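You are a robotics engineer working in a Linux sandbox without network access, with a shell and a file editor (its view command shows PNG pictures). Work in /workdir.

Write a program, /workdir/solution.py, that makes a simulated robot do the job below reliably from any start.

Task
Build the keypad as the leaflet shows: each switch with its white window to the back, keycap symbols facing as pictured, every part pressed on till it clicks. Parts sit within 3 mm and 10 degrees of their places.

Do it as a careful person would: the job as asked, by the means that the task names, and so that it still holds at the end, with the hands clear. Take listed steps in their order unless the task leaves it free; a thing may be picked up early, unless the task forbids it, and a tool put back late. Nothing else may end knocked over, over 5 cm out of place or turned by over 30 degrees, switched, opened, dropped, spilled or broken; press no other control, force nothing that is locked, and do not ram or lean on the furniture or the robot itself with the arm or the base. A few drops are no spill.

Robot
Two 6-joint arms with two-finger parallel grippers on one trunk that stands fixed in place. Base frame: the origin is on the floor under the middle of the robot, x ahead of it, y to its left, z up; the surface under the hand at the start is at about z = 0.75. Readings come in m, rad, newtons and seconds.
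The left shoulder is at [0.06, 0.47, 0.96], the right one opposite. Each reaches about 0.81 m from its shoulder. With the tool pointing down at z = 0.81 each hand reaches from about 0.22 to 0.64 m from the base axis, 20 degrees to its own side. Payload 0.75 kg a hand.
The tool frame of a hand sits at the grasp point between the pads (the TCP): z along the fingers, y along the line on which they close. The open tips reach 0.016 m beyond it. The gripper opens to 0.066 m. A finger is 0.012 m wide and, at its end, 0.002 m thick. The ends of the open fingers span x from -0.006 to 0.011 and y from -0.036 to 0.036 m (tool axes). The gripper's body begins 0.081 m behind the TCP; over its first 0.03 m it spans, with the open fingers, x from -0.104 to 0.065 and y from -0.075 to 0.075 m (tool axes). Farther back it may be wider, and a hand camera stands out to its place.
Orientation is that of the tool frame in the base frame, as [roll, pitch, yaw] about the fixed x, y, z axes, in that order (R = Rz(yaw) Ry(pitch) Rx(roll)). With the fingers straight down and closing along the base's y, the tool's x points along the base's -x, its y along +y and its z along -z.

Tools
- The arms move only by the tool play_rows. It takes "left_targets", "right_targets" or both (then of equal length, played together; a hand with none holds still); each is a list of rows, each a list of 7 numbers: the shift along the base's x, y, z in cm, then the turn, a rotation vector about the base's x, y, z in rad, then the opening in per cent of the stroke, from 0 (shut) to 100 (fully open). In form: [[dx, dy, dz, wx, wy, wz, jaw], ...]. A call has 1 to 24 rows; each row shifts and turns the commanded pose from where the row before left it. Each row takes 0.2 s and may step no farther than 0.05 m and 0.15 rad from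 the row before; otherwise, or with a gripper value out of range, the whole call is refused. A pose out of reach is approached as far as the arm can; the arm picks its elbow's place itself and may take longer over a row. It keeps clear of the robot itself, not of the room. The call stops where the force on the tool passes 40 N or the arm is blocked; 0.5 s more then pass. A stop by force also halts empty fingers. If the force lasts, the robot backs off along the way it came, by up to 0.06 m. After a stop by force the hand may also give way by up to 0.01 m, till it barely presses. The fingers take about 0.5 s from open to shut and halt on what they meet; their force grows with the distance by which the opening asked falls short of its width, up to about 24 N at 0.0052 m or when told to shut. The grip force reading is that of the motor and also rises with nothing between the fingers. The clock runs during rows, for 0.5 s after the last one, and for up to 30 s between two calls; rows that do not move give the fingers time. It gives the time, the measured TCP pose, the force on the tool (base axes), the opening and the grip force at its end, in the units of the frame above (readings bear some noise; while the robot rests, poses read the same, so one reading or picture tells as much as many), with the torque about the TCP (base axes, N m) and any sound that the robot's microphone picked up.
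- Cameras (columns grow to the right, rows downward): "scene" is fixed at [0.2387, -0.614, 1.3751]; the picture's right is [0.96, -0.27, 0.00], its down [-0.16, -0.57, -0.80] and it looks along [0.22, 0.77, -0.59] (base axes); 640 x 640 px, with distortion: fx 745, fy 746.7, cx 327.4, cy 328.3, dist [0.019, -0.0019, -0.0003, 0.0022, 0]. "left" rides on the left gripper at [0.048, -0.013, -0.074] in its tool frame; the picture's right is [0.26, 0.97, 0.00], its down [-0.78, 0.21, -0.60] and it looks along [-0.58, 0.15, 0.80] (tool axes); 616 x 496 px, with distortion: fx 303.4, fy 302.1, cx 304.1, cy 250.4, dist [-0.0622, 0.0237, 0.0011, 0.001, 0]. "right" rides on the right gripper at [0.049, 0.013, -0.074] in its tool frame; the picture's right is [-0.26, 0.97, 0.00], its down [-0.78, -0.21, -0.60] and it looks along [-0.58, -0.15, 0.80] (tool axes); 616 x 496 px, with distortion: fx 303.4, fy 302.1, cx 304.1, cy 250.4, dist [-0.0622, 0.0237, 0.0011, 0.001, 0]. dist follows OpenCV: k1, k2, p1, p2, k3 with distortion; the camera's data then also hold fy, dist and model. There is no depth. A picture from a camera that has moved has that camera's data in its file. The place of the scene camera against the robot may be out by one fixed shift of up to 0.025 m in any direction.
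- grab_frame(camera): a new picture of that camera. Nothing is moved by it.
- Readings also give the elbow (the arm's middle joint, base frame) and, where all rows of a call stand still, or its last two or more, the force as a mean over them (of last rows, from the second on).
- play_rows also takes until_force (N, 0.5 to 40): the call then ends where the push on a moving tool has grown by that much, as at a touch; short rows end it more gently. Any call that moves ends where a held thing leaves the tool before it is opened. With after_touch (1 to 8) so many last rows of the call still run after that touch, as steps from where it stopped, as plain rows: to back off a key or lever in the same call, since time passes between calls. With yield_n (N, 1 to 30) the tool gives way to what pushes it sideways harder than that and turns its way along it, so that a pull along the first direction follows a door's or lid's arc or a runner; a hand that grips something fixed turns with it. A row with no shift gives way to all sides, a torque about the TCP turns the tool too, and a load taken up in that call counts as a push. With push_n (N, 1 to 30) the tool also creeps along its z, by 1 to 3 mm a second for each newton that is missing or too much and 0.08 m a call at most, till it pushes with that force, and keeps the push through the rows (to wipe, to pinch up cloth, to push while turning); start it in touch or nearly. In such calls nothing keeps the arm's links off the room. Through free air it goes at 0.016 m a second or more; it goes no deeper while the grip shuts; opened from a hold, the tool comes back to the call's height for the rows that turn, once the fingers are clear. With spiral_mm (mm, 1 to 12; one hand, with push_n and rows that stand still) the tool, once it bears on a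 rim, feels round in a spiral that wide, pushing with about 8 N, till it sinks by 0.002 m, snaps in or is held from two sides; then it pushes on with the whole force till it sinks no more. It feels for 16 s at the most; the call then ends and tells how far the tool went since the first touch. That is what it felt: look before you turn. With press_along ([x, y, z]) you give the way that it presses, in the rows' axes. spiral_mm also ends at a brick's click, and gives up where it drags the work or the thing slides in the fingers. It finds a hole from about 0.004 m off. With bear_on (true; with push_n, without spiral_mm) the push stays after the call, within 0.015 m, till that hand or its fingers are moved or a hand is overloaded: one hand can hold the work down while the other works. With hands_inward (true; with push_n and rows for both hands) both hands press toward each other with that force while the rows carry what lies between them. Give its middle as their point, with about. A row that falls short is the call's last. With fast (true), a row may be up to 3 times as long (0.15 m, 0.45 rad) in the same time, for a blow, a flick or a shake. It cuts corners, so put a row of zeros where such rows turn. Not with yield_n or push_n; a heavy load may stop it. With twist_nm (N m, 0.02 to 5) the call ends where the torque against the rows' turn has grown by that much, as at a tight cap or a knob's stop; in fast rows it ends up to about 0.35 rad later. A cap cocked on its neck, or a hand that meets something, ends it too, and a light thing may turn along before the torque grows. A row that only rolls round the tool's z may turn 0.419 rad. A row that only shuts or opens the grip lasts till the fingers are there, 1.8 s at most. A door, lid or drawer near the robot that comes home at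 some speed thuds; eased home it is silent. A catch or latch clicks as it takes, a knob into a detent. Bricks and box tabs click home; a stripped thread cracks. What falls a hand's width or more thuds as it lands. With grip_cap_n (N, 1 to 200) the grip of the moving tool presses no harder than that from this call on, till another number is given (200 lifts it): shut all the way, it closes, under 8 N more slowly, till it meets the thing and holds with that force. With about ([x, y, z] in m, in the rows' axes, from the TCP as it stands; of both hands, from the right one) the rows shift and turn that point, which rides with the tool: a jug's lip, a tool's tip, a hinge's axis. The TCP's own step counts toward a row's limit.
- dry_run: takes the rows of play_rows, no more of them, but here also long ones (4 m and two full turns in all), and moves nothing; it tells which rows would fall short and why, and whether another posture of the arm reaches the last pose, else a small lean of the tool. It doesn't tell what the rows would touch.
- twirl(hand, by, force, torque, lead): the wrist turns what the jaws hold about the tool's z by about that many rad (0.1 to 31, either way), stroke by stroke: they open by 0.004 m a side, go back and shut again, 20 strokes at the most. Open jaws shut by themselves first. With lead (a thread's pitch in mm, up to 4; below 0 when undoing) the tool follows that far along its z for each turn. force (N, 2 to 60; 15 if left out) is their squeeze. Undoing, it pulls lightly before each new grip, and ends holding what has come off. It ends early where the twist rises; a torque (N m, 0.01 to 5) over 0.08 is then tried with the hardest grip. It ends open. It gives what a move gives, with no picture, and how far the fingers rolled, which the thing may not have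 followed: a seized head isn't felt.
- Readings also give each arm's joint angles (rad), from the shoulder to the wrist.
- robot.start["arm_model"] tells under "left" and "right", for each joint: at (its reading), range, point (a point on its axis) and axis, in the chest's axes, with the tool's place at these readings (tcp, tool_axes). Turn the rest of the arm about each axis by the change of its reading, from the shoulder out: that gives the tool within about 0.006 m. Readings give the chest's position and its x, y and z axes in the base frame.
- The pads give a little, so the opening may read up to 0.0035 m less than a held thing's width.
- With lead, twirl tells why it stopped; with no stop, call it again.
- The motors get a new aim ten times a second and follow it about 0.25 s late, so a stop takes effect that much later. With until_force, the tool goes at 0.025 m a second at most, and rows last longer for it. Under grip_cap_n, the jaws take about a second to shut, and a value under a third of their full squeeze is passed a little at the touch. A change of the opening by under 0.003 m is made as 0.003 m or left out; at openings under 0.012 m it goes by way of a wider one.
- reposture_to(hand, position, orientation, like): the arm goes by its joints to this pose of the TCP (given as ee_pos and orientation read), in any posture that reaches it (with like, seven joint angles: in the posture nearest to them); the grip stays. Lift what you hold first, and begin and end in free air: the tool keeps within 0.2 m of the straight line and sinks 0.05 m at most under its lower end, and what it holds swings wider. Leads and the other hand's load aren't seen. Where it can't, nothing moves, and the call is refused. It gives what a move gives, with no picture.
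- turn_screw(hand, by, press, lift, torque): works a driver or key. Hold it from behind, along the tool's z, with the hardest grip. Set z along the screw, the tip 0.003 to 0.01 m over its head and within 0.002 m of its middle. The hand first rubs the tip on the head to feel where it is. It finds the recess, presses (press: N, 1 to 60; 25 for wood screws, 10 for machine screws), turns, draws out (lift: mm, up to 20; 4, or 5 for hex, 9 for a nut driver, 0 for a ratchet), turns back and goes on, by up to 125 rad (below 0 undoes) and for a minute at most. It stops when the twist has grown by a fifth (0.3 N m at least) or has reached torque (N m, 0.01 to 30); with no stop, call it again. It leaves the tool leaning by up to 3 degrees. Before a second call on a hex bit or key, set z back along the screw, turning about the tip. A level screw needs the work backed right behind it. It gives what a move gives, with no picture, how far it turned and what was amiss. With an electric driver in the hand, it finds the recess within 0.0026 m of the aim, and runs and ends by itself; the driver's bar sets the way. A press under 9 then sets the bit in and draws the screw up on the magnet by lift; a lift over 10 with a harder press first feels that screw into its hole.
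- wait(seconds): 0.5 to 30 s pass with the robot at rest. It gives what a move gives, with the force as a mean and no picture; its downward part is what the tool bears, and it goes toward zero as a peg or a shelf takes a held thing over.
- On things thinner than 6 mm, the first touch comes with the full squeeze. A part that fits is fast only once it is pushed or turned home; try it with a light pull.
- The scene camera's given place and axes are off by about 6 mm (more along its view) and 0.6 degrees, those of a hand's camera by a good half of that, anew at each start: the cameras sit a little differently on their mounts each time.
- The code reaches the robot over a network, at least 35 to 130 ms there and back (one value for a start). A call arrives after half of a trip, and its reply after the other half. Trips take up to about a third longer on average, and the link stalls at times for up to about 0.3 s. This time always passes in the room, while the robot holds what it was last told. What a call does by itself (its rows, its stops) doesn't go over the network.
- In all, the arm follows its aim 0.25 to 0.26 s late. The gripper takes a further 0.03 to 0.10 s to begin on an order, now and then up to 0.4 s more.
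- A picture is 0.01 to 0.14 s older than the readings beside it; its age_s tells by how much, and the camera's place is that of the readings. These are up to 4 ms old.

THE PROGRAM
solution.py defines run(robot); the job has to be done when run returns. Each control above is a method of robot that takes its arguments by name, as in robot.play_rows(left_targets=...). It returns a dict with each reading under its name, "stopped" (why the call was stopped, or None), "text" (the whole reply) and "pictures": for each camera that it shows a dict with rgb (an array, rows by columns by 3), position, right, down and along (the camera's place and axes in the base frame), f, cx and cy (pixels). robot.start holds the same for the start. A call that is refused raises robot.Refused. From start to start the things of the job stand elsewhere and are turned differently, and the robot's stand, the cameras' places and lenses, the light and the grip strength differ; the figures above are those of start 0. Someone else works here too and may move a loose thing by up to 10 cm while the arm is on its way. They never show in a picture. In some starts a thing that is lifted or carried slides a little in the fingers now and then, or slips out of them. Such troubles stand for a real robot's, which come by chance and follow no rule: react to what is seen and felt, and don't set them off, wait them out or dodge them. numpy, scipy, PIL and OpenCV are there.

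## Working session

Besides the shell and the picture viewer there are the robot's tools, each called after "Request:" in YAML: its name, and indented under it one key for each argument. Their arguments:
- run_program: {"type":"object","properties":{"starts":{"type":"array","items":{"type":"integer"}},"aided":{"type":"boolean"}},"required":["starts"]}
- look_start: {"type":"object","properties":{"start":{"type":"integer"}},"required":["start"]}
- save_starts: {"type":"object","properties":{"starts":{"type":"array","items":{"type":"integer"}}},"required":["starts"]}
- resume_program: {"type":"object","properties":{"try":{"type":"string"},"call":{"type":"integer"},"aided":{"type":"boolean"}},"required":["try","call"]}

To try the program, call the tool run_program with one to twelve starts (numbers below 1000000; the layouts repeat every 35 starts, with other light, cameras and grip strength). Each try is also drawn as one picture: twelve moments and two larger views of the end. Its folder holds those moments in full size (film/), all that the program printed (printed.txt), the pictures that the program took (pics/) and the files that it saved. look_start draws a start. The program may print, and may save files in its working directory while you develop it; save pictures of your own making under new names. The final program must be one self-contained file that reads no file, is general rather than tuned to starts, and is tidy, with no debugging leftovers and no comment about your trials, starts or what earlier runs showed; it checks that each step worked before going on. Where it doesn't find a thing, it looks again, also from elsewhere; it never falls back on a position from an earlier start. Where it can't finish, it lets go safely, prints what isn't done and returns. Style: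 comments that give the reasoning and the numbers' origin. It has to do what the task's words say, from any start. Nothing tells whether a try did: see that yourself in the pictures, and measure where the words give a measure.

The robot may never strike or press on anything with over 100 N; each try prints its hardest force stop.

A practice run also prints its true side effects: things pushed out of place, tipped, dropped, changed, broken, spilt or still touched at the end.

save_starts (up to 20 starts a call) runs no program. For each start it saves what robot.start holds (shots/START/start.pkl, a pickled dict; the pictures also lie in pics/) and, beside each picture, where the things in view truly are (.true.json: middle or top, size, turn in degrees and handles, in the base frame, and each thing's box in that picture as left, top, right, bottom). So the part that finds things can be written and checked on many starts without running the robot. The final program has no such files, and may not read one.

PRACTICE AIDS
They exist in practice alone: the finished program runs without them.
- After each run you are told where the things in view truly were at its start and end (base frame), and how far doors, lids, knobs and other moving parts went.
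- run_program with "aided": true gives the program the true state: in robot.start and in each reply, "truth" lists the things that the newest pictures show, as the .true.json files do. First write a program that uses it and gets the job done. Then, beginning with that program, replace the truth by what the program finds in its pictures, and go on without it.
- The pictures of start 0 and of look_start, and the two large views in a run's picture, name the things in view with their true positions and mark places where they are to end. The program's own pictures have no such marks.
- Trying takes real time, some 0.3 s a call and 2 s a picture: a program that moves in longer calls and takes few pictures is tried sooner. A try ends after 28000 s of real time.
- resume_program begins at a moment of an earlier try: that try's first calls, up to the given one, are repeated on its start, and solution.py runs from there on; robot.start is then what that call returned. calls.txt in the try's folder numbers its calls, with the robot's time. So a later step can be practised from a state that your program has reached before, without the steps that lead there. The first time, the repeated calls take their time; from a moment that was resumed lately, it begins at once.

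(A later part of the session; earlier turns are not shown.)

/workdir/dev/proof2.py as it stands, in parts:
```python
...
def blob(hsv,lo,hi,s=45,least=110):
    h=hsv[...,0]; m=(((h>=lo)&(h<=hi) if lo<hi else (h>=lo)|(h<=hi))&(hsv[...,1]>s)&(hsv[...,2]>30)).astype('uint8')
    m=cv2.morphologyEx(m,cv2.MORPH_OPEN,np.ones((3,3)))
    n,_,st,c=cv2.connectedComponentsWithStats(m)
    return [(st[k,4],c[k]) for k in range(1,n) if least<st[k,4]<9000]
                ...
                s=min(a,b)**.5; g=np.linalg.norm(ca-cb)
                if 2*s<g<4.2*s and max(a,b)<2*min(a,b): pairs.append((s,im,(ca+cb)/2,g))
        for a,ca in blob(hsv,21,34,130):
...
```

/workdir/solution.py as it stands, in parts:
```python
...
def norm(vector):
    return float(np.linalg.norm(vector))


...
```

Request:
run_program:
  starts: [231,232,548,234,235,237,238,239,240,241,242,243]

```text
start 231: the program ran to its end; ended at 667 s after 478 calls; force stops 0; side effects: none; picture: runs/061_start231/film.png
truly, at the start (base frame, m): keypad case middle [0.405, 0.078, 0.767], turned 128.0 degrees; blue key switch middle [0.411, 0.195, 0.758], turned 167.0 degrees; orange key switch middle [0.505, 0.088, 0.759], turned 53.0 degrees; purple key switch middle [0.469, 0.18, 0.759], turned 30.0 degrees; yellow keycap middle [0.441, -0.074, 0.764], turned 114.0 degrees; green keycap middle [0.596, 0.097, 0.755], turned -177.0 degrees; red keycap middle [0.539, -0.059, 0.764], turned -170.0 degrees; volume knob middle [0.31, -0.008, 0.758], turned -13.0 degrees; switch rack middle [0.443, 0.276, 0.755], turned -91.0 degrees; keycap rack middle [0.499, -0.059, 0.755], turned -90.0 degrees; fuse middle [0.507, -0.253, 0.77], turned -90.0 degrees; fuse cap middle [0.507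, -0.305, 0.78], turned -90.0 degrees; preamp valve middle [0.577, -0.253, 0.789], turned -90.0 degrees; preamp valve middle [0.577, -0.305, 0.789], turned -90.0 degrees; valve rack middle [0.577, -0.305, 0.76], turned -90.0 degrees; power valve middle [0.649, -0.253, 0.8], turned -90.0 degrees
truly, at the end (base frame, m): keypad case middle [0.306, 0.154, 0.767], turned 72.0 degrees; purple key switch middle [0.306, 0.154, 0.773], turned 71.0 degrees; yellow keycap middle [0.294, 0.118, 0.784], turned 72.0 degrees; green keycap middle [0.3, 0.136, 0.784], turned 73.0 degrees; red keycap middle [0.306, 0.154, 0.784], turned 71.0 degrees; volume knob middle [0.318, 0.188, 0.782], turned -81.0 degrees; yellow power lead middle [0.333, 0.547, 0.752]; pilot lamp lens middle [0.507, -0.357, 0.778], turned -90.0 degrees; amplifier chassis middle [0.567, -0.59, 0.815], turned -90.0 degrees; fuse cap middle [0.507, -0.305, 0.78], turned -90.0 degrees; switch rack middle [0.443, 0.276, 0.755], turned -91.0 degrees; preamp valve middle [0.577, -0.357, 0.789], turned -90.0 degrees; fuse middle [0.507, -0.253, 0.77], turned -90.0 degrees; preamp valve middle [0.577, -0.305, 0.789], turned -90.0 degrees; valve rack middle [0.577, -0.305, 0.76], turned -90.0 degrees; power valve middle [0.649, -0.357, 0.8], turned -90.0 degrees
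Setback: a finger lands on something beside the green cap
Setback: the knob is no longer there
The keypad is built.

start 232: the program ran to its end; ended at 734 s after 490 calls; force stops 0; side effects: none; picture: runs/061_start232/film.png
truly, at the start (base frame, m): keypad case middle [0.402, 0.034, 0.767], turned 120.0 degrees; blue key switch middle [0.299, -0.04, 0.759], turned 148.0 degrees; orange key switch middle [0.435, 0.309, 0.759], turned 83.0 degrees; purple key switch middle [0.497, 0.03, 0.759], turned -77.0 degrees; yellow keycap middle [0.376, -0.162, 0.761], turned -145.0 degrees; green keycap middle [0.562, 0.081, 0.755], turned 66.0 degrees; red keycap middle [0.559, -0.142, 0.755], turned 8.0 degrees; volume knob middle [0.466, 0.193, 0.767], turned -146.0 degrees; switch rack middle [0.436, 0.179, 0.755], turned -94.0 degrees; keycap rack middle [0.45, -0.126, 0.755], turned -91.0 degrees; fuse middle [0.457, -0.303, 0.77], turned -90.0 degrees; leaflet middle [0.695, 0.022, 0.883], turned -89.0 degrees; red patch lead middle [0.385, 0.497, 0.754]; preamp valve middle [0.527, -0.303, 0.789], turned -90.0 degrees; yellow power lead middle [0.283, 0.497, 0.752]; preamp valve middle [0.527, -0.355, 0.789], turned -90.0 degrees
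truly, at the end (base frame, m): keypad case middle [0.28, 0.086, 0.767], turned 61.0 degrees; blue key switch middle [0.262, 0.053, 0.773], turned 60.0 degrees; purple key switch middle [0.28, 0.086, 0.773], turned 61.0 degrees; yellow keycap middle [0.262, 0.053, 0.784], turned 61.0 degrees; green keycap middle [0.271, 0.07, 0.784], turned 60.0 degrees; red keycap middle [0.28, 0.086, 0.784], turned 61.0 degrees; volume knob middle [0.298, 0.117, 0.782], turned 121.0 degrees; yellow power lead middle [0.283, 0.497, 0.752]; red patch lead middle [0.385, 0.497, 0.754]; jack plug middle [0.355, 0.589, 0.757], turned 0.0 degrees; jack plug middle [0.415, 0.589, 0.757], turned 0.0 degrees; pilot lamp lens middle [0.457, -0.407, 0.778], turned -90.0 degrees; fuse cap middle [0.457, -0.355, 0.78], turned -90.0 degrees; amplifier chassis middle [0.517, -0.64, 0.815], turned -90.0 degrees; pedalboard middle [0.52, 0.67, 0.797], turned -90.0 degrees; preamp valve middle [0.527, -0.355, 0.789], turned -90.0 degrees
Setback: the orange switch has turned in the fingers
Setback: stopped in row 14 (right hand): the held thing left the tool; the commanded pose is now the measured one
The keypad is built.

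start 548: the program ran to its end; ended at 541 s after 385 calls; force stops 0; side effects: none; picture: runs/061_start548/film.png
truly, at the start (base frame, m): keypad case middle [0.439, 0.067, 0.767], turned 149.0 degrees; blue key switch middle [0.293, 0.303, 0.759], turned -11.0 degrees; orange key switch middle [0.492, 0.165, 0.759], turned -137.0 degrees; purple key switch middle [0.444, 0.339, 0.759], turned -66.0 degrees; yellow keycap middle [0.403, 0.229, 0.764], turned -99.0 degrees; green keycap middle [0.263, 0.266, 0.755], turned 164.0 degrees; red keycap middle [0.317, 0.073, 0.755], turned -141.0 degrees; volume knob middle [0.284, 0.163, 0.758], turned -63.0 degrees; switch rack middle [0.399, 0.25, 0.755], turned -90.0 degrees; keycap rack middle [0.399, -0.07, 0.755], turned -90.0 degrees; red patch lead middle [0.335, 0.547, 0.754]; preamp valve middle [0.477, -0.253, 0.789], turned -90.0 degrees; jack plug middle [0.365, 0.639, 0.757], turned 0.0 degrees; fuse cap middle [0.407, -0.305, 0.78], turned -90.0 degrees; jack plug middle [0.305, 0.639, 0.757], turned 0.0 degrees; leaflet middle [0.633, 0.05, 0.883], turned -89.0 degrees
truly, at the end (base frame, m): keypad case middle [0.37, 0.116, 0.767], turned 150.0 degrees; purple key switch middle [0.37, 0.116, 0.773], turned 150.0 degrees; yellow keycap middle [0.403, 0.097, 0.784], turned 152.0 degrees; green keycap middle [0.387, 0.106, 0.784], turned 150.0 degrees; red keycap middle [0.37, 0.116, 0.784], turned 150.0 degrees; volume knob middle [0.339, 0.133, 0.782], turned -30.0 degrees; pilot lamp lens middle [0.407, -0.357, 0.778], turned -90.0 degrees; amplifier chassis middle [0.467, -0.59, 0.815], turned -90.0 degrees; preamp valve middle [0.477, -0.357, 0.789], turned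 -90.0 degrees; fuse cap middle [0.407, -0.305, 0.78], turned -90.0 degrees; preamp valve middle [0.477, -0.305, 0.789], turned -90.0 degrees; pedalboard middle [0.47, 0.72, 0.797], turned -90.0 degrees; power valve middle [0.549, -0.357, 0.8], turned -90.0 degrees; fuse middle [0.407, -0.253, 0.77], turned -90.0 degrees; valve rack middle [0.477, -0.305, 0.76], turned -90.0 degrees; preamp valve middle [0.477, -0.253, 0.789], turned -90.0 degrees
The keypad is built.

start 234: the program ran to its end; ended at 658 s after 480 calls; force stops 0; side effects: none; picture: runs/061_start234/film.png
truly, at the start (base frame, m): keypad case middle [0.483, -0.071, 0.767], turned 80.0 degrees; blue key switch middle [0.54, -0.204, 0.759], turned 59.0 degrees; orange key switch middle [0.514, 0.032, 0.759], turned -38.0 degrees; purple key switch middle [0.323, -0.043, 0.759], turned -65.0 degrees; yellow keycap middle [0.346, 0.005, 0.755], turned 127.0 degrees; green keycap middle [0.491, -0.221, 0.764], turned 103.0 degrees; red keycap middle [0.402, 0.12, 0.764], turned 118.0 degrees; volume knob middle [0.38, -0.076, 0.758], turned -91.0 degrees; switch rack middle [0.448, 0.128, 0.755], turned -107.0 degrees; red patch lead middle [0.385, 0.397, 0.754]; keycap rack middle [0.429, -0.241, 0.755], turned -85.0 degrees; yellow power lead middle [0.283, 0.397, 0.752]; jack plug middle [0.355, 0.489, 0.757], turned 0.0 degrees; jack plug middle [0.415, 0.489, 0.757], turned 0.0 degrees; fuse middle [0.457, -0.403, 0.77], turned -90.0 degrees; power plug middle [0.313, 0.512, 0.755], turned 0.0 degrees
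truly, at the end (base frame, m): keypad case middle [0.313, -0.145, 0.767], turned -178.0 degrees; blue key switch middle [0.351, -0.143, 0.773], turned -177.0 degrees; orange key switch middle [0.332, -0.144, 0.773], turned -178.0 degrees; purple key switch middle [0.313, -0.145, 0.773], turned -178.0 degrees; yellow keycap middle [0.351, -0.143, 0.784], turned -177.0 degrees; green keycap middle [0.332, -0.144, 0.784], turned -177.0 degrees; red keycap middle [0.313, -0.145, 0.784], turned -178.0 degrees; volume knob middle [0.277, -0.146, 0.782], turned -150.0 degrees; jack plug middle [0.355, 0.489, 0.757], turned 0.0 degrees; pilot lamp lens middle [0.457, -0.507, 0.778], turned -90.0 degrees; fuse cap middle [0.457, -0.455, 0.78], turned -90.0 degrees; yellow power lead middle [0.283, 0.397, 0.752]; jack plug middle [0.415, 0.489, 0.757], turned 0.0 degrees; red patch lead middle [0.385, 0.397, 0.754]; fuse middle [0.457, -0.403, 0.77], turned -90.0 degrees; pedalboard middle [0.52, 0.57, 0.797], turned -90.0 degrees
Setback: the orange switch has turned in the fingers
Setback: the orange switch has turned in the fingers
Setback: the yellow cap was not gripped
The keypad is built.

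start 235: the program ran to its end; ended at 901 s after 646 calls; force stops 0; side effects: none; picture: runs/061_start235/film.png
truly, at the start (base frame, m): keypad case middle [0.459, -0.06, 0.767], turned -90.0 degrees; blue key switch middle [0.356, -0.101, 0.759], turned 9.0 degrees; orange key switch middle [0.428, 0.224, 0.759], turned -112.0 degrees; purple key switch middle [0.523, -0.024, 0.759], turned 132.0 degrees; yellow keycap middle [0.541, -0.095, 0.755], turned 78.0 degrees; green keycap middle [0.269, -0.294, 0.755], turned -17.0 degrees; red keycap middle [0.551, -0.274, 0.755], turned 83.0 degrees; volume knob middle [0.308, 0.003, 0.758], turned -175.0 degrees; switch rack middle [0.449, 0.1, 0.755], turned -90.0 degrees; keycap rack middle [0.449, -0.22, 0.755], turned -90.0 degrees; fuse middle [0.457, -0.403, 0.77], turned -90.0 degrees; red patch lead middle [0.385, 0.397, 0.754]; yellow power lead middle [0.283, 0.397, 0.752]; fuse cap middle [0.457, -0.455, 0.78], turned -90.0 degrees; preamp valve middle [0.527, -0.455, 0.789], turned -90.0 degrees; power valve middle [0.599, -0.403, 0.8], turned -90.0 degrees
truly, at the end (base frame, m): keypad case middle [0.283, -0.15, 0.767], turned 171.0 degrees; blue key switch middle [0.321, -0.156, 0.773], turned 170.0 degrees; orange key switch middle [0.302, -0.153, 0.773], turned 170.0 degrees; purple key switch middle [0.283, -0.15, 0.773], turned 171.0 degrees; yellow keycap middle [0.321, -0.156, 0.784], turned 171.0 degrees; green keycap middle [0.302, -0.153, 0.784], turned 171.0 degrees; red keycap middle [0.283, -0.15, 0.784], turned 171.0 degrees; volume knob middle [0.248, -0.145, 0.782], turned 103.0 degrees; pilot lamp lens middle [0.457, -0.507, 0.778], turned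 -90.0 degrees; fuse cap middle [0.457, -0.455, 0.78], turned -90.0 degrees; yellow power lead middle [0.283, 0.397, 0.752]; red patch lead middle [0.385, 0.397, 0.754]; fuse middle [0.457, -0.403, 0.77], turned -90.0 degrees; pedalboard middle [0.52, 0.57, 0.797], turned -90.0 degrees; preamp valve middle [0.527, -0.507, 0.789], turned -90.0 degrees; preamp valve middle [0.527, -0.455, 0.789], turned -90.0 degrees
Setback: the blue switch is no longer there
Setback: the fingers do not get to the blue switch
Setback: the fingers do not get to the blue switch
Setback: the blue switch has slid up between the fingers
Setback: stopped in row 4 (right hand): the held thing left the tool; the commanded pose is now the measured one
Setback: the green cap is not seen to be home
The keypad is built.

start 237: the program ran to its end; ended at 729 s after 476 calls; force stops 0; side effects: none; picture: runs/061_start237/film.png
truly, at the start (base frame, m): keypad case middle [0.507, -0.224, 0.767], turned 9.0 degrees; blue key switch middle [0.365, -0.038, 0.759], turned 13.0 degrees; orange key switch middle [0.322, 0.144, 0.759], turned 85.0 degrees; purple key switch middle [0.471, 0.112, 0.759], turned -34.0 degrees; yellow keycap middle [0.639, -0.122, 0.755], turned 158.0 degrees; green keycap middle [0.449, 0.049, 0.755], turned 48.0 degrees; red keycap middle [0.412, 0.102, 0.755], turned 38.0 degrees; volume knob middle [0.447, -0.028, 0.758], turned -44.0 degrees; switch rack middle [0.449, 0.2, 0.755], turned -90.0 degrees; keycap rack middle [0.449, -0.12, 0.755], turned -90.0 degrees; fuse cap middle [0.457, -0.355, 0.78], turned -90.0 degrees; fuse middle [0.457, -0.303, 0.77], turned -90.0 degrees; preamp valve middle [0.527, -0.303, 0.789], turned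 -90.0 degrees; preamp valve middle [0.527, -0.355, 0.789], turned -90.0 degrees; pilot lamp lens middle [0.457, -0.407, 0.778], turned -90.0 degrees; preamp valve middle [0.527, -0.407, 0.789], turned -90.0 degrees
truly, at the end (base frame, m): keypad case middle [0.504, -0.224, 0.767], turned 6.0 degrees; blue key switch middle [0.467, -0.228, 0.773], turned 6.0 degrees; orange key switch middle [0.486, -0.226, 0.773], turned 6.0 degrees; purple key switch middle [0.504, -0.224, 0.773], turned 7.0 degrees; yellow keycap middle [0.467, -0.228, 0.784], turned 7.0 degrees; green keycap middle [0.486, -0.226, 0.784], turned 7.0 degrees; red keycap middle [0.504, -0.224, 0.784], turned 6.0 degrees; volume knob middle [0.54, -0.22, 0.782], turned 155.0 degrees; pilot lamp lens middle [0.457, -0.407, 0.778], turned -90.0 degrees; fuse cap middle [0.457, -0.355, 0.78], turned -90.0 degrees; preamp valve middle [0.527, -0.407, 0.789], turned -90.0 degrees; amplifier chassis middle [0.517, -0.64, 0.815], turned -90.0 degrees; preamp valve middle [0.527, -0.355, 0.789], turned -90.0 degrees; fuse middle [0.457, -0.303, 0.77], turned -90.0 degrees; pedalboard middle [0.52, 0.67, 0.797], turned -90.0 degrees; valve rack middle [0.527, -0.355, 0.76], turned -90.0 degrees
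Setback: the orange switch is no longer there
The keypad is built.

start 238: the program ran to its end; ended at 607 s after 413 calls; force stops 0; side effects: none; picture: runs/061_start238/film.png
truly, at the start (base frame, m): keypad case middle [0.35, -0.052, 0.767], turned 144.0 degrees; blue key switch middle [0.363, -0.152, 0.759], turned 153.0 degrees; orange key switch middle [0.312, 0.09, 0.759], turned -21.0 degrees; purple key switch middle [0.543, -0.055, 0.759], turned 59.0 degrees; yellow keycap middle [0.447, -0.106, 0.755], turned -47.0 degrees; green keycap middle [0.606, -0.273, 0.755], turned -20.0 degrees; red keycap middle [0.547, -0.157, 0.755], turned -57.0 degrees; volume knob middle [0.33, -0.209, 0.758], turned -100.0 degrees; preamp valve middle [0.527, -0.403, 0.789], turned -90.0 degrees; fuse middle [0.457, -0.403, 0.77], turned -90.0 degrees; fuse cap middle [0.457, -0.455, 0.78], turned -90.0 degrees; preamp valve middle [0.527, -0.455, 0.789], turned -90.0 degrees; power valve middle [0.599, -0.403, 0.8], turned -90.0 degrees; keycap rack middle [0.449, -0.22, 0.755], turned -90.0 degrees; rectifier valve middle [0.599, -0.455, 0.804], turned -90.0 degrees; pilot lamp lens middle [0.457, -0.507, 0.778], turned -90.0 degrees
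truly, at the end (base frame, m): keypad case middle [0.35, -0.052, 0.767], turned 144.0 degrees; blue key switch middle [0.381, -0.075, 0.773], turned 144.0 degrees; orange key switch middle [0.365, -0.063, 0.773], turned 144.0 degrees; purple key switch middle [0.35, -0.052, 0.773], turned 144.0 degrees; yellow keycap middle [0.381, -0.075, 0.784], turned 144.0 degrees; green keycap middle [0.365, -0.063, 0.784], turned 143.0 degrees; red keycap middle [0.35, -0.052, 0.784], turned 143.0 degrees; volume knob middle [0.321, -0.031, 0.782], turned 8.0 degrees; yellow power lead middle [0.283, 0.397, 0.752]; pilot lamp lens middle [0.457, -0.507, 0.778], turned -90.0 degrees; fuse cap middle [0.457, -0.455, 0.78], turned -90.0 degrees; fuse middle [0.457, -0.403, 0.77], turned -90.0 degrees; pedalboard middle [0.52, 0.57, 0.797], turned -90.0 degrees; preamp valve middle [0.527, -0.507, 0.789], turned -90.0 degrees; preamp valve middle [0.527, -0.455, 0.789], turned -90.0 degrees; preamp valve middle [0.527, -0.403, 0.789], turned -90.0 degrees
Setback: the purple switch lies otherwise than it seemed
The keypad is built.

start 239: the program ran to its end; ended at 589 s after 402 calls; force stops 0; side effects: none; picture: runs/061_start239/film.png
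truly, at the start (base frame, m): keypad case middle [0.419, 0.061, 0.767], turned 76.0 degrees; blue key switch middle [0.313, 0.044, 0.759], turned 99.0 degrees; orange key switch middle [0.324, 0.133, 0.759], turned -20.0 degrees; purple key switch middle [0.272, 0.019, 0.759], turned 144.0 degrees; yellow keycap middle [0.502, 0.121, 0.755], turned 115.0 degrees; green keycap middle [0.417, 0.241, 0.764], turned 69.0 degrees; red keycap middle [0.361, 0.173, 0.755], turned -45.0 degrees; volume knob middle [0.266, -0.068, 0.758], turned -122.0 degrees; keycap rack middle [0.399, -0.07, 0.755], turned -90.0 degrees; switch rack middle [0.395, 0.267, 0.755], turned -83.0 degrees; fuse middle [0.407, -0.253, 0.77], turned -90.0 degrees; fuse cap middle [0.407, -0.305, 0.78], turned -90.0 degrees; power valve middle [0.549, -0.253, 0.8], turned -90.0 degrees; preamp valve middle [0.477, -0.305, 0.789], turned -90.0 degrees; red patch lead middle [0.335, 0.547, 0.754]; valve rack middle [0.477, -0.305, 0.76], turned -90.0 degrees
truly, at the end (base frame, m): keypad case middle [0.286, 0.088, 0.767], turned -42.0 degrees; yellow keycap middle [0.258, 0.113, 0.784], turned -42.0 degrees; green keycap middle [0.272, 0.1, 0.784], turned -42.0 degrees; red keycap middle [0.286, 0.088, 0.784], turned -42.0 degrees; volume knob middle [0.313, 0.063, 0.782], turned 94.0 degrees; red patch lead middle [0.335, 0.547, 0.754]; yellow power lead middle [0.233, 0.547, 0.752]; amplifier chassis middle [0.467, -0.59, 0.815], turned -90.0 degrees; pilot lamp lens middle [0.407, -0.357, 0.778], turned -90.0 degrees; preamp valve middle [0.477, -0.357, 0.789], turned -90.0 degrees; fuse cap middle [0.407, -0.305, 0.78], turned -90.0 degrees; preamp valve middle [0.477, -0.305, 0.789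], turned -90.0 degrees; pedalboard middle [0.47, 0.72, 0.797], turned -90.0 degrees; power valve middle [0.549, -0.357, 0.8], turned -90.0 degrees; switch rack middle [0.395, 0.267, 0.755], turned -83.0 degrees; fuse middle [0.407, -0.253, 0.77], turned -90.0 degrees
The keypad is built.

start 240: the program ran to its end; ended at 751 s after 554 calls; force stops 0; side effects: none; picture: runs/061_start240/film.png
truly, at the start (base frame, m): keypad case middle [0.477, 0.079, 0.767], turned 5.0 degrees; blue key switch middle [0.276, 0.097, 0.759], turned -140.0 degrees; orange key switch middle [0.358, 0.009, 0.759], turned -108.0 degrees; purple key switch middle [0.404, -0.05, 0.759], turned -101.0 degrees; yellow keycap middle [0.456, -0.023, 0.755], turned 5.0 degrees; green keycap middle [0.371, 0.088, 0.755], turned 129.0 degrees; red keycap middle [0.318, 0.21, 0.755], turned 133.0 degrees; volume knob middle [0.402, -0.137, 0.767], turned 145.0 degrees; switch rack middle [0.449, 0.2, 0.755], turned -90.0 degrees; red patch lead middle [0.385, 0.497, 0.754]; keycap rack middle [0.425, -0.149, 0.755], turned -95.0 degrees; leaflet middle [0.655, 0.153, 0.883], turned -91.0 degrees; yellow power lead middle [0.283, 0.497, 0.752]; jack plug middle [0.415, 0.589, 0.757], turned 0.0 degrees; jack plug middle [0.355, 0.589, 0.757], turned 0.0 degrees; pedalboard middle [0.52, 0.67, 0.797], turned -90.0 degrees
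truly, at the end (base frame, m): keypad case middle [0.411, 0.343, 0.767], turned 34.0 degrees; yellow keycap middle [0.38, 0.322, 0.784], turned 35.0 degrees; green keycap middle [0.395, 0.332, 0.784], turned 35.0 degrees; red keycap middle [0.411, 0.343, 0.784], turned 35.0 degrees; volume knob middle [0.441, 0.363, 0.782], turned -150.0 degrees; yellow power lead middle [0.283, 0.497, 0.752]; red patch lead middle [0.385, 0.497, 0.754]; jack plug middle [0.355, 0.589, 0.757], turned 0.0 degrees; pilot lamp lens middle [0.457, -0.407, 0.778], turned -90.0 degrees; preamp valve middle [0.527, -0.407, 0.789], turned -90.0 degrees; pedalboard middle [0.52, 0.67, 0.797], turned -90.0 degrees; amplifier chassis middle [0.517, -0.64, 0.815], turned -90.0 degrees; valve rack middle [0.527, -0.355, 0.76], turned -90.0 degrees; power valve middle [0.599, -0.407, 0.8], turned -90.0 degrees; rectifier valve middle [0.599, -0.355, 0.804], turned -90.0 degrees; switch rack middle [0.448, 0.201, 0.755], turned -88.0 degrees
Setback: the purple switch is no longer there
Setback: the purple switch is no longer there
The keypad is built.

start 241: the program ran to its end; ended at 657 s after 456 calls; force stops 0; side effects: none; picture: runs/061_start241/film.png
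truly, at the start (base frame, m): keypad case middle [0.426, -0.015, 0.767], turned 176.0 degrees; blue key switch middle [0.333, 0.271, 0.759], turned -162.0 degrees; orange key switch middle [0.302, 0.196, 0.759], turned 103.0 degrees; purple key switch middle [0.522, -0.033, 0.759], turned -44.0 degrees; yellow keycap middle [0.518, 0.04, 0.755], turned 111.0 degrees; green keycap middle [0.537, -0.106, 0.755], turned 106.0 degrees; red keycap middle [0.411, -0.159, 0.764], turned -30.0 degrees; volume knob middle [0.436, 0.074, 0.758], turned 51.0 degrees; switch rack middle [0.449, 0.2, 0.755], turned -90.0 degrees; keycap rack middle [0.386, -0.134, 0.755], turned -97.0 degrees; fuse middle [0.457, -0.303, 0.77], turned -90.0 degrees; leaflet middle [0.692, 0.019, 0.883], turned -99.0 degrees; fuse cap middle [0.457, -0.355, 0.78], turned -90.0 degrees; preamp valve middle [0.527, -0.303, 0.789], turned -90.0 degrees; preamp valve middle [0.527, -0.355, 0.789], turned -90.0 degrees
truly, at the end (base frame, m): keypad case middle [0.445, 0.331, 0.767], turned 176.0 degrees; blue key switch middle [0.483, 0.329, 0.773], turned 176.0 degrees; orange key switch middle [0.464, 0.33, 0.773], turned 176.0 degrees; purple key switch middle [0.445, 0.331, 0.773], turned 176.0 degrees; yellow keycap middle [0.483, 0.329, 0.784], turned 176.0 degrees; green keycap middle [0.464, 0.33, 0.784], turned 176.0 degrees; red keycap middle [0.445, 0.331, 0.784], turned 177.0 degrees; volume knob middle [0.409, 0.334, 0.782], turned 103.0 degrees; red patch lead middle [0.385, 0.497, 0.754]; pilot lamp lens middle [0.457, -0.407, 0.778], turned -90.0 degrees; fuse cap middle [0.457, -0.355, 0.78], turned -90.0 degrees; preamp valve middle [0.527, -0.407, 0.789], turned -90.0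 degrees; pedalboard middle [0.52, 0.67, 0.797], turned -90.0 degrees; amplifier chassis middle [0.517, -0.64, 0.815], turned -90.0 degrees; preamp valve middle [0.527, -0.355, 0.789], turned -90.0 degrees; fuse middle [0.457, -0.303, 0.77], turned -90.0 degrees
Setback: the case is no longer there
Setback: the orange switch does not go in
The keypad is built.

start 242: the program ran to its end; ended at 772 s after 503 calls; force stops 0; side effects: none; picture: runs/061_start242/film.png
truly, at the start (base frame, m): keypad case middle [0.468, 0.122, 0.767], turned -13.0 degrees; blue key switch middle [0.316, 0.218, 0.759], turned 146.0 degrees; orange key switch middle [0.6, 0.282, 0.759], turned 163.0 degrees; purple key switch middle [0.364, 0.059, 0.759], turned 178.0 degrees; yellow keycap middle [0.495, -0.022, 0.755], turned 136.0 degrees; green keycap middle [0.616, 0.166, 0.755], turned 114.0 degrees; red keycap middle [0.313, -0.079, 0.764], turned -157.0 degrees; volume knob middle [0.435, 0.211, 0.767], turned -60.0 degrees; keycap rack middle [0.376, -0.063, 0.755], turned -72.0 degrees; fuse middle [0.507, -0.253, 0.77], turned -90.0 degrees; switch rack middle [0.499, 0.25, 0.755], turned -90.0 degrees; preamp valve middle [0.577, -0.253, 0.789], turned -90.0 degrees; fuse cap middle [0.507, -0.305, 0.78], turned -90.0 degrees; preamp valve middle [0.577, -0.305, 0.789], turned -90.0 degrees; pilot lamp lens middle [0.507, -0.357, 0.778], turned -90.0 degrees; power valve middle [0.649, -0.253, 0.8], turned -90.0 degrees
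truly, at the end (base frame, m): keypad case middle [0.363, 0.125, 0.767], turned -15.0 degrees; blue key switch middle [0.326, 0.135, 0.773], turned -15.0 degrees; orange key switch middle [0.344, 0.13, 0.773], turned -15.0 degrees; purple key switch middle [0.363, 0.125, 0.773], turned -15.0 degrees; yellow keycap middle [0.326, 0.135, 0.784], turned -15.0 degrees; green keycap middle [0.344, 0.13, 0.784], turned -15.0 degrees; red keycap middle [0.363, 0.125, 0.784], turned -15.0 degrees; volume knob middle [0.397, 0.115, 0.782], turned -53.0 degrees; pilot lamp lens middle [0.507, -0.357, 0.778], turned -90.0 degrees; amplifier chassis middle [0.567, -0.59, 0.815], turned -90.0 degrees; fuse cap middle [0.507, -0.305, 0.78], turned -90.0 degrees; preamp valve middle [0.577, -0.357, 0.789], turned -90.0 degrees; fuse middle [0.507, -0.253, 0.77], turned -90.0 degrees; pedalboard middle [0.57, 0.72, 0.797], turned -90.0 degrees; preamp valve middle [0.577, -0.305, 0.789], turned -90.0 degrees; switch rack middle [0.499, 0.25, 0.755], turned -90.0 degrees
The keypad is built.

start 243: the program ran to its end; ended at 546 s after 446 calls; force stops 0; side effects: none; picture: runs/061_start243/film.png
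truly, at the start (base frame, m): keypad case middle [0.451, 0.174, 0.767], turned -54.0 degrees; blue key switch middle [0.572, 0.164, 0.759], turned -156.0 degrees; orange key switch middle [0.361, 0.116, 0.759], turned -102.0 degrees; purple key switch middle [0.445, 0.082, 0.759], turned 131.0 degrees; yellow keycap middle [0.305, 0.118, 0.755], turned -8.0 degrees; green keycap middle [0.626, -0.073, 0.755], turned -61.0 degrees; red keycap middle [0.555, -0.042, 0.755], turned -42.0 degrees; volume knob middle [0.555, 0.104, 0.758], turned -127.0 degrees; keycap rack middle [0.449, -0.02, 0.755], turned -90.0 degrees; preamp valve middle [0.527, -0.203, 0.789], turned -90.0 degrees; switch rack middle [0.449, 0.3, 0.755], turned -90.0 degrees; power valve middle [0.599, -0.203, 0.8], turned -90.0 degrees; pilot lamp lens middle [0.457, -0.307, 0.778], turned -90.0 degrees; valve rack middle [0.527, -0.255, 0.76], turned -90.0 degrees; preamp valve middle [0.527, -0.307, 0.789], turned -90.0 degrees; rectifier valve middle [0.599, -0.255, 0.804], turned -90.0 degrees
truly, at the end (base frame, m): keypad case middle [0.45, 0.174, 0.767], turned -54.0 degrees; yellow keycap middle [0.428, 0.205, 0.784], turned -53.0 degrees; green keycap middle [0.439, 0.19, 0.784], turned -54.0 degrees; red keycap middle [0.45, 0.174, 0.784], turned -54.0 degrees; volume knob middle [0.471, 0.145, 0.782], turned -9.0 degrees; yellow power lead middle [0.283, 0.597, 0.752]; red patch lead middle [0.385, 0.597, 0.754]; amplifier chassis middle [0.517, -0.54, 0.815], turned -90.0 degrees; switch rack middle [0.449, 0.3, 0.755], turned -90.0 degrees; preamp valve middle [0.527, -0.307, 0.789], turned -90.0 degrees; fuse cap middle [0.457, -0.255, 0.78], turned -90.0 degrees; pedalboard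 middle [0.52, 0.77, 0.797], turned -90.0 degrees; preamp valve middle [0.527, -0.255, 0.789], turned -90.0 degrees; power valve middle [0.599, -0.307, 0.8], turned -90.0 degrees; fuse middle [0.457, -0.203, 0.77], turned -90.0 degrees; valve rack middle [0.527, -0.255, 0.76], turned -90.0 degrees
The keypad is built.
```

```bash
cd /workdir; python - <<'E'
s=open('dev/proof2.py').read()
s=s.replace("if 2*s<g<4.2*s and max(a,b)<2*min(a,b):","if 2*s<g<4.2*s and max(a,b)<2*min(a,b) and any(np.linalg.norm(c-(ca+cb)/2)<.2*g for _,c in blob(hsv,4,19,130,60)):")
open('dev/proof2.py','w').write(s)
E
python dev/proof2.py 059 223; cp /tmp/m.png /tmp/p59.png; python dev/proof2.py 061; python - <<'E'
import cv2,numpy as np
a,b=cv2.imread('/tmp/p59.png'),cv2.imread('/tmp/m.png')
side=np.zeros((b.shape[0],230,3),'uint8'); side[:460]=a[:460,:230]
cv2.imwrite('/tmp/m2.png',np.hstack([b,side]))
E
cmp solution.py dev/good7.py && cmp solution.py runs/061_start243/solution.py && echo "final file = tested file"; grep -n -E "open\(|pickle|import |print\(|imwrite|truth" solution.py; python -m pyflakes solution.py 2>&1 | head -5; cat runs/061_*/printed.txt | sort | uniq -c | sort -rn | cut -c1-130
```

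```text
final file = tested file
9:import copy
10:import itertools
11:import re
13:import cv2
14:import numpy as np
15:from scipy.spatial.transform import Rotation
1913:                print("While recovering:", setback)
1925:                print("Setback:", setback)
2167:        print("Not done: " + ", ".join(missing) if missing else "The keypad is built.")
python3.13: No module named pyflakes
     12 The keypad is built.
      3 Setback: the orange switch has turned in the fingers
      2 Setback: the purple switch is no longer there
      2 Setback: the fingers do not get to the blue switch
      1 Setback: the yellow cap was not gripped
      1 Setback: the purple switch lies otherwise than it seemed
      1 Setback: the orange switch is no longer there
      1 Setback: the orange switch does not go in
      1 Setback: the knob is no longer there
      1 Setback: the green cap is not seen to be home
      1 Setback: the case is no longer there
      1 Setback: the blue switch is no longer there
      1 Setback: the blue switch has slid up between the fingers
      1 Setback: stopped in row 4 (right hand): the held thing left the tool; the commanded pose is now the measured one
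      1 Setback: stopped in row 14 (right hand): the held thing left the tool; the commanded pose is now the measured one
      1 Setback: a finger lands on something beside the green cap
```

View /tmp/m2.png

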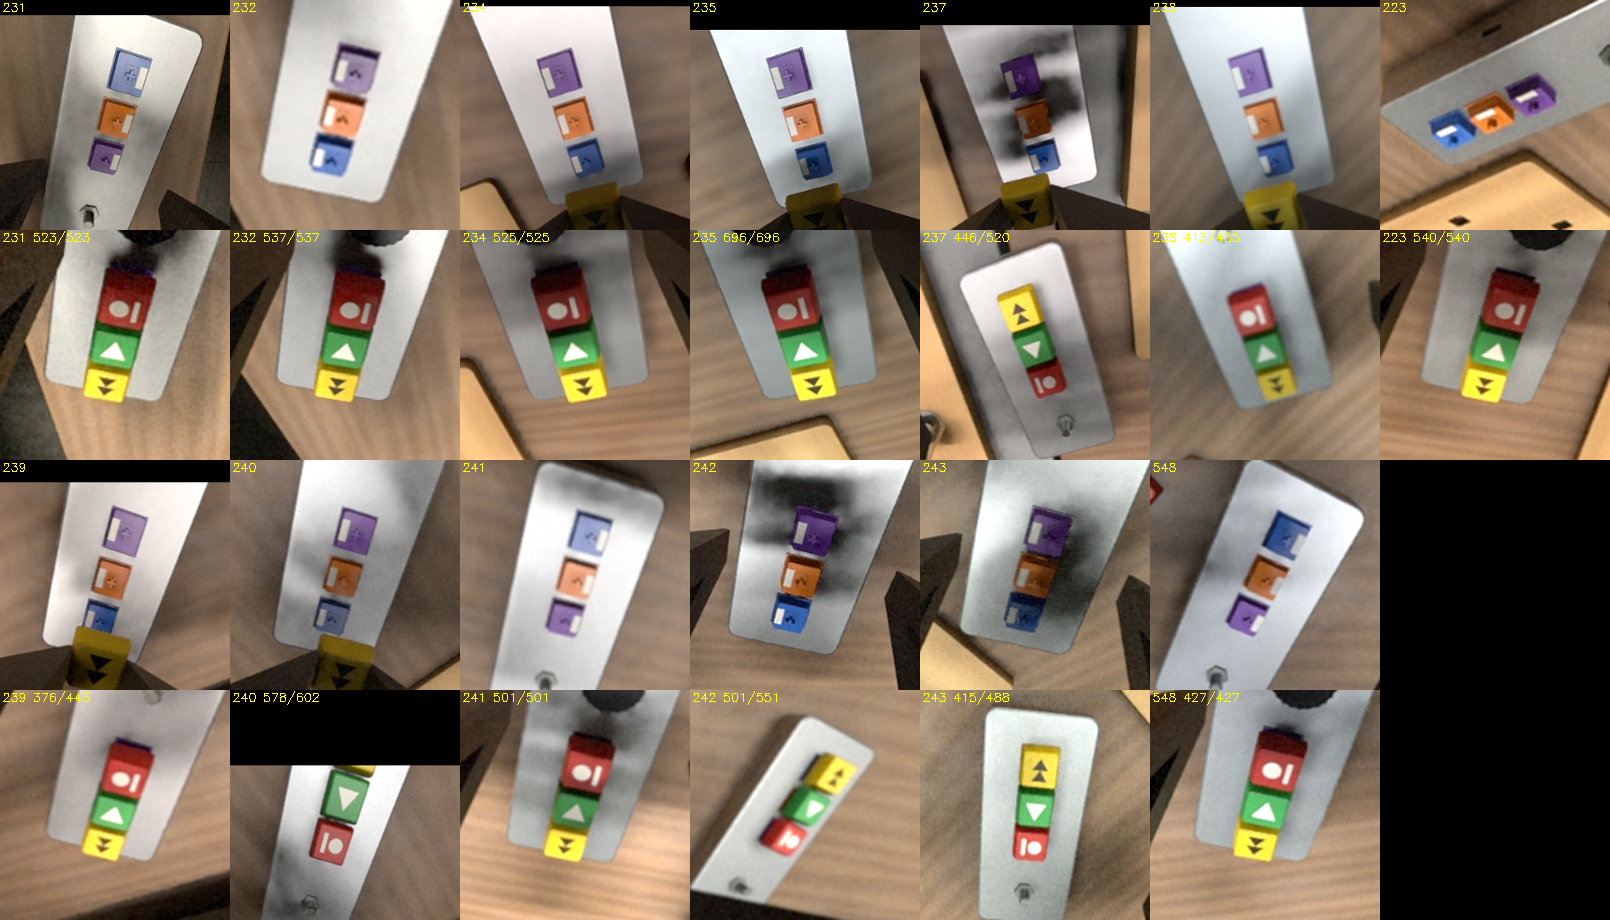

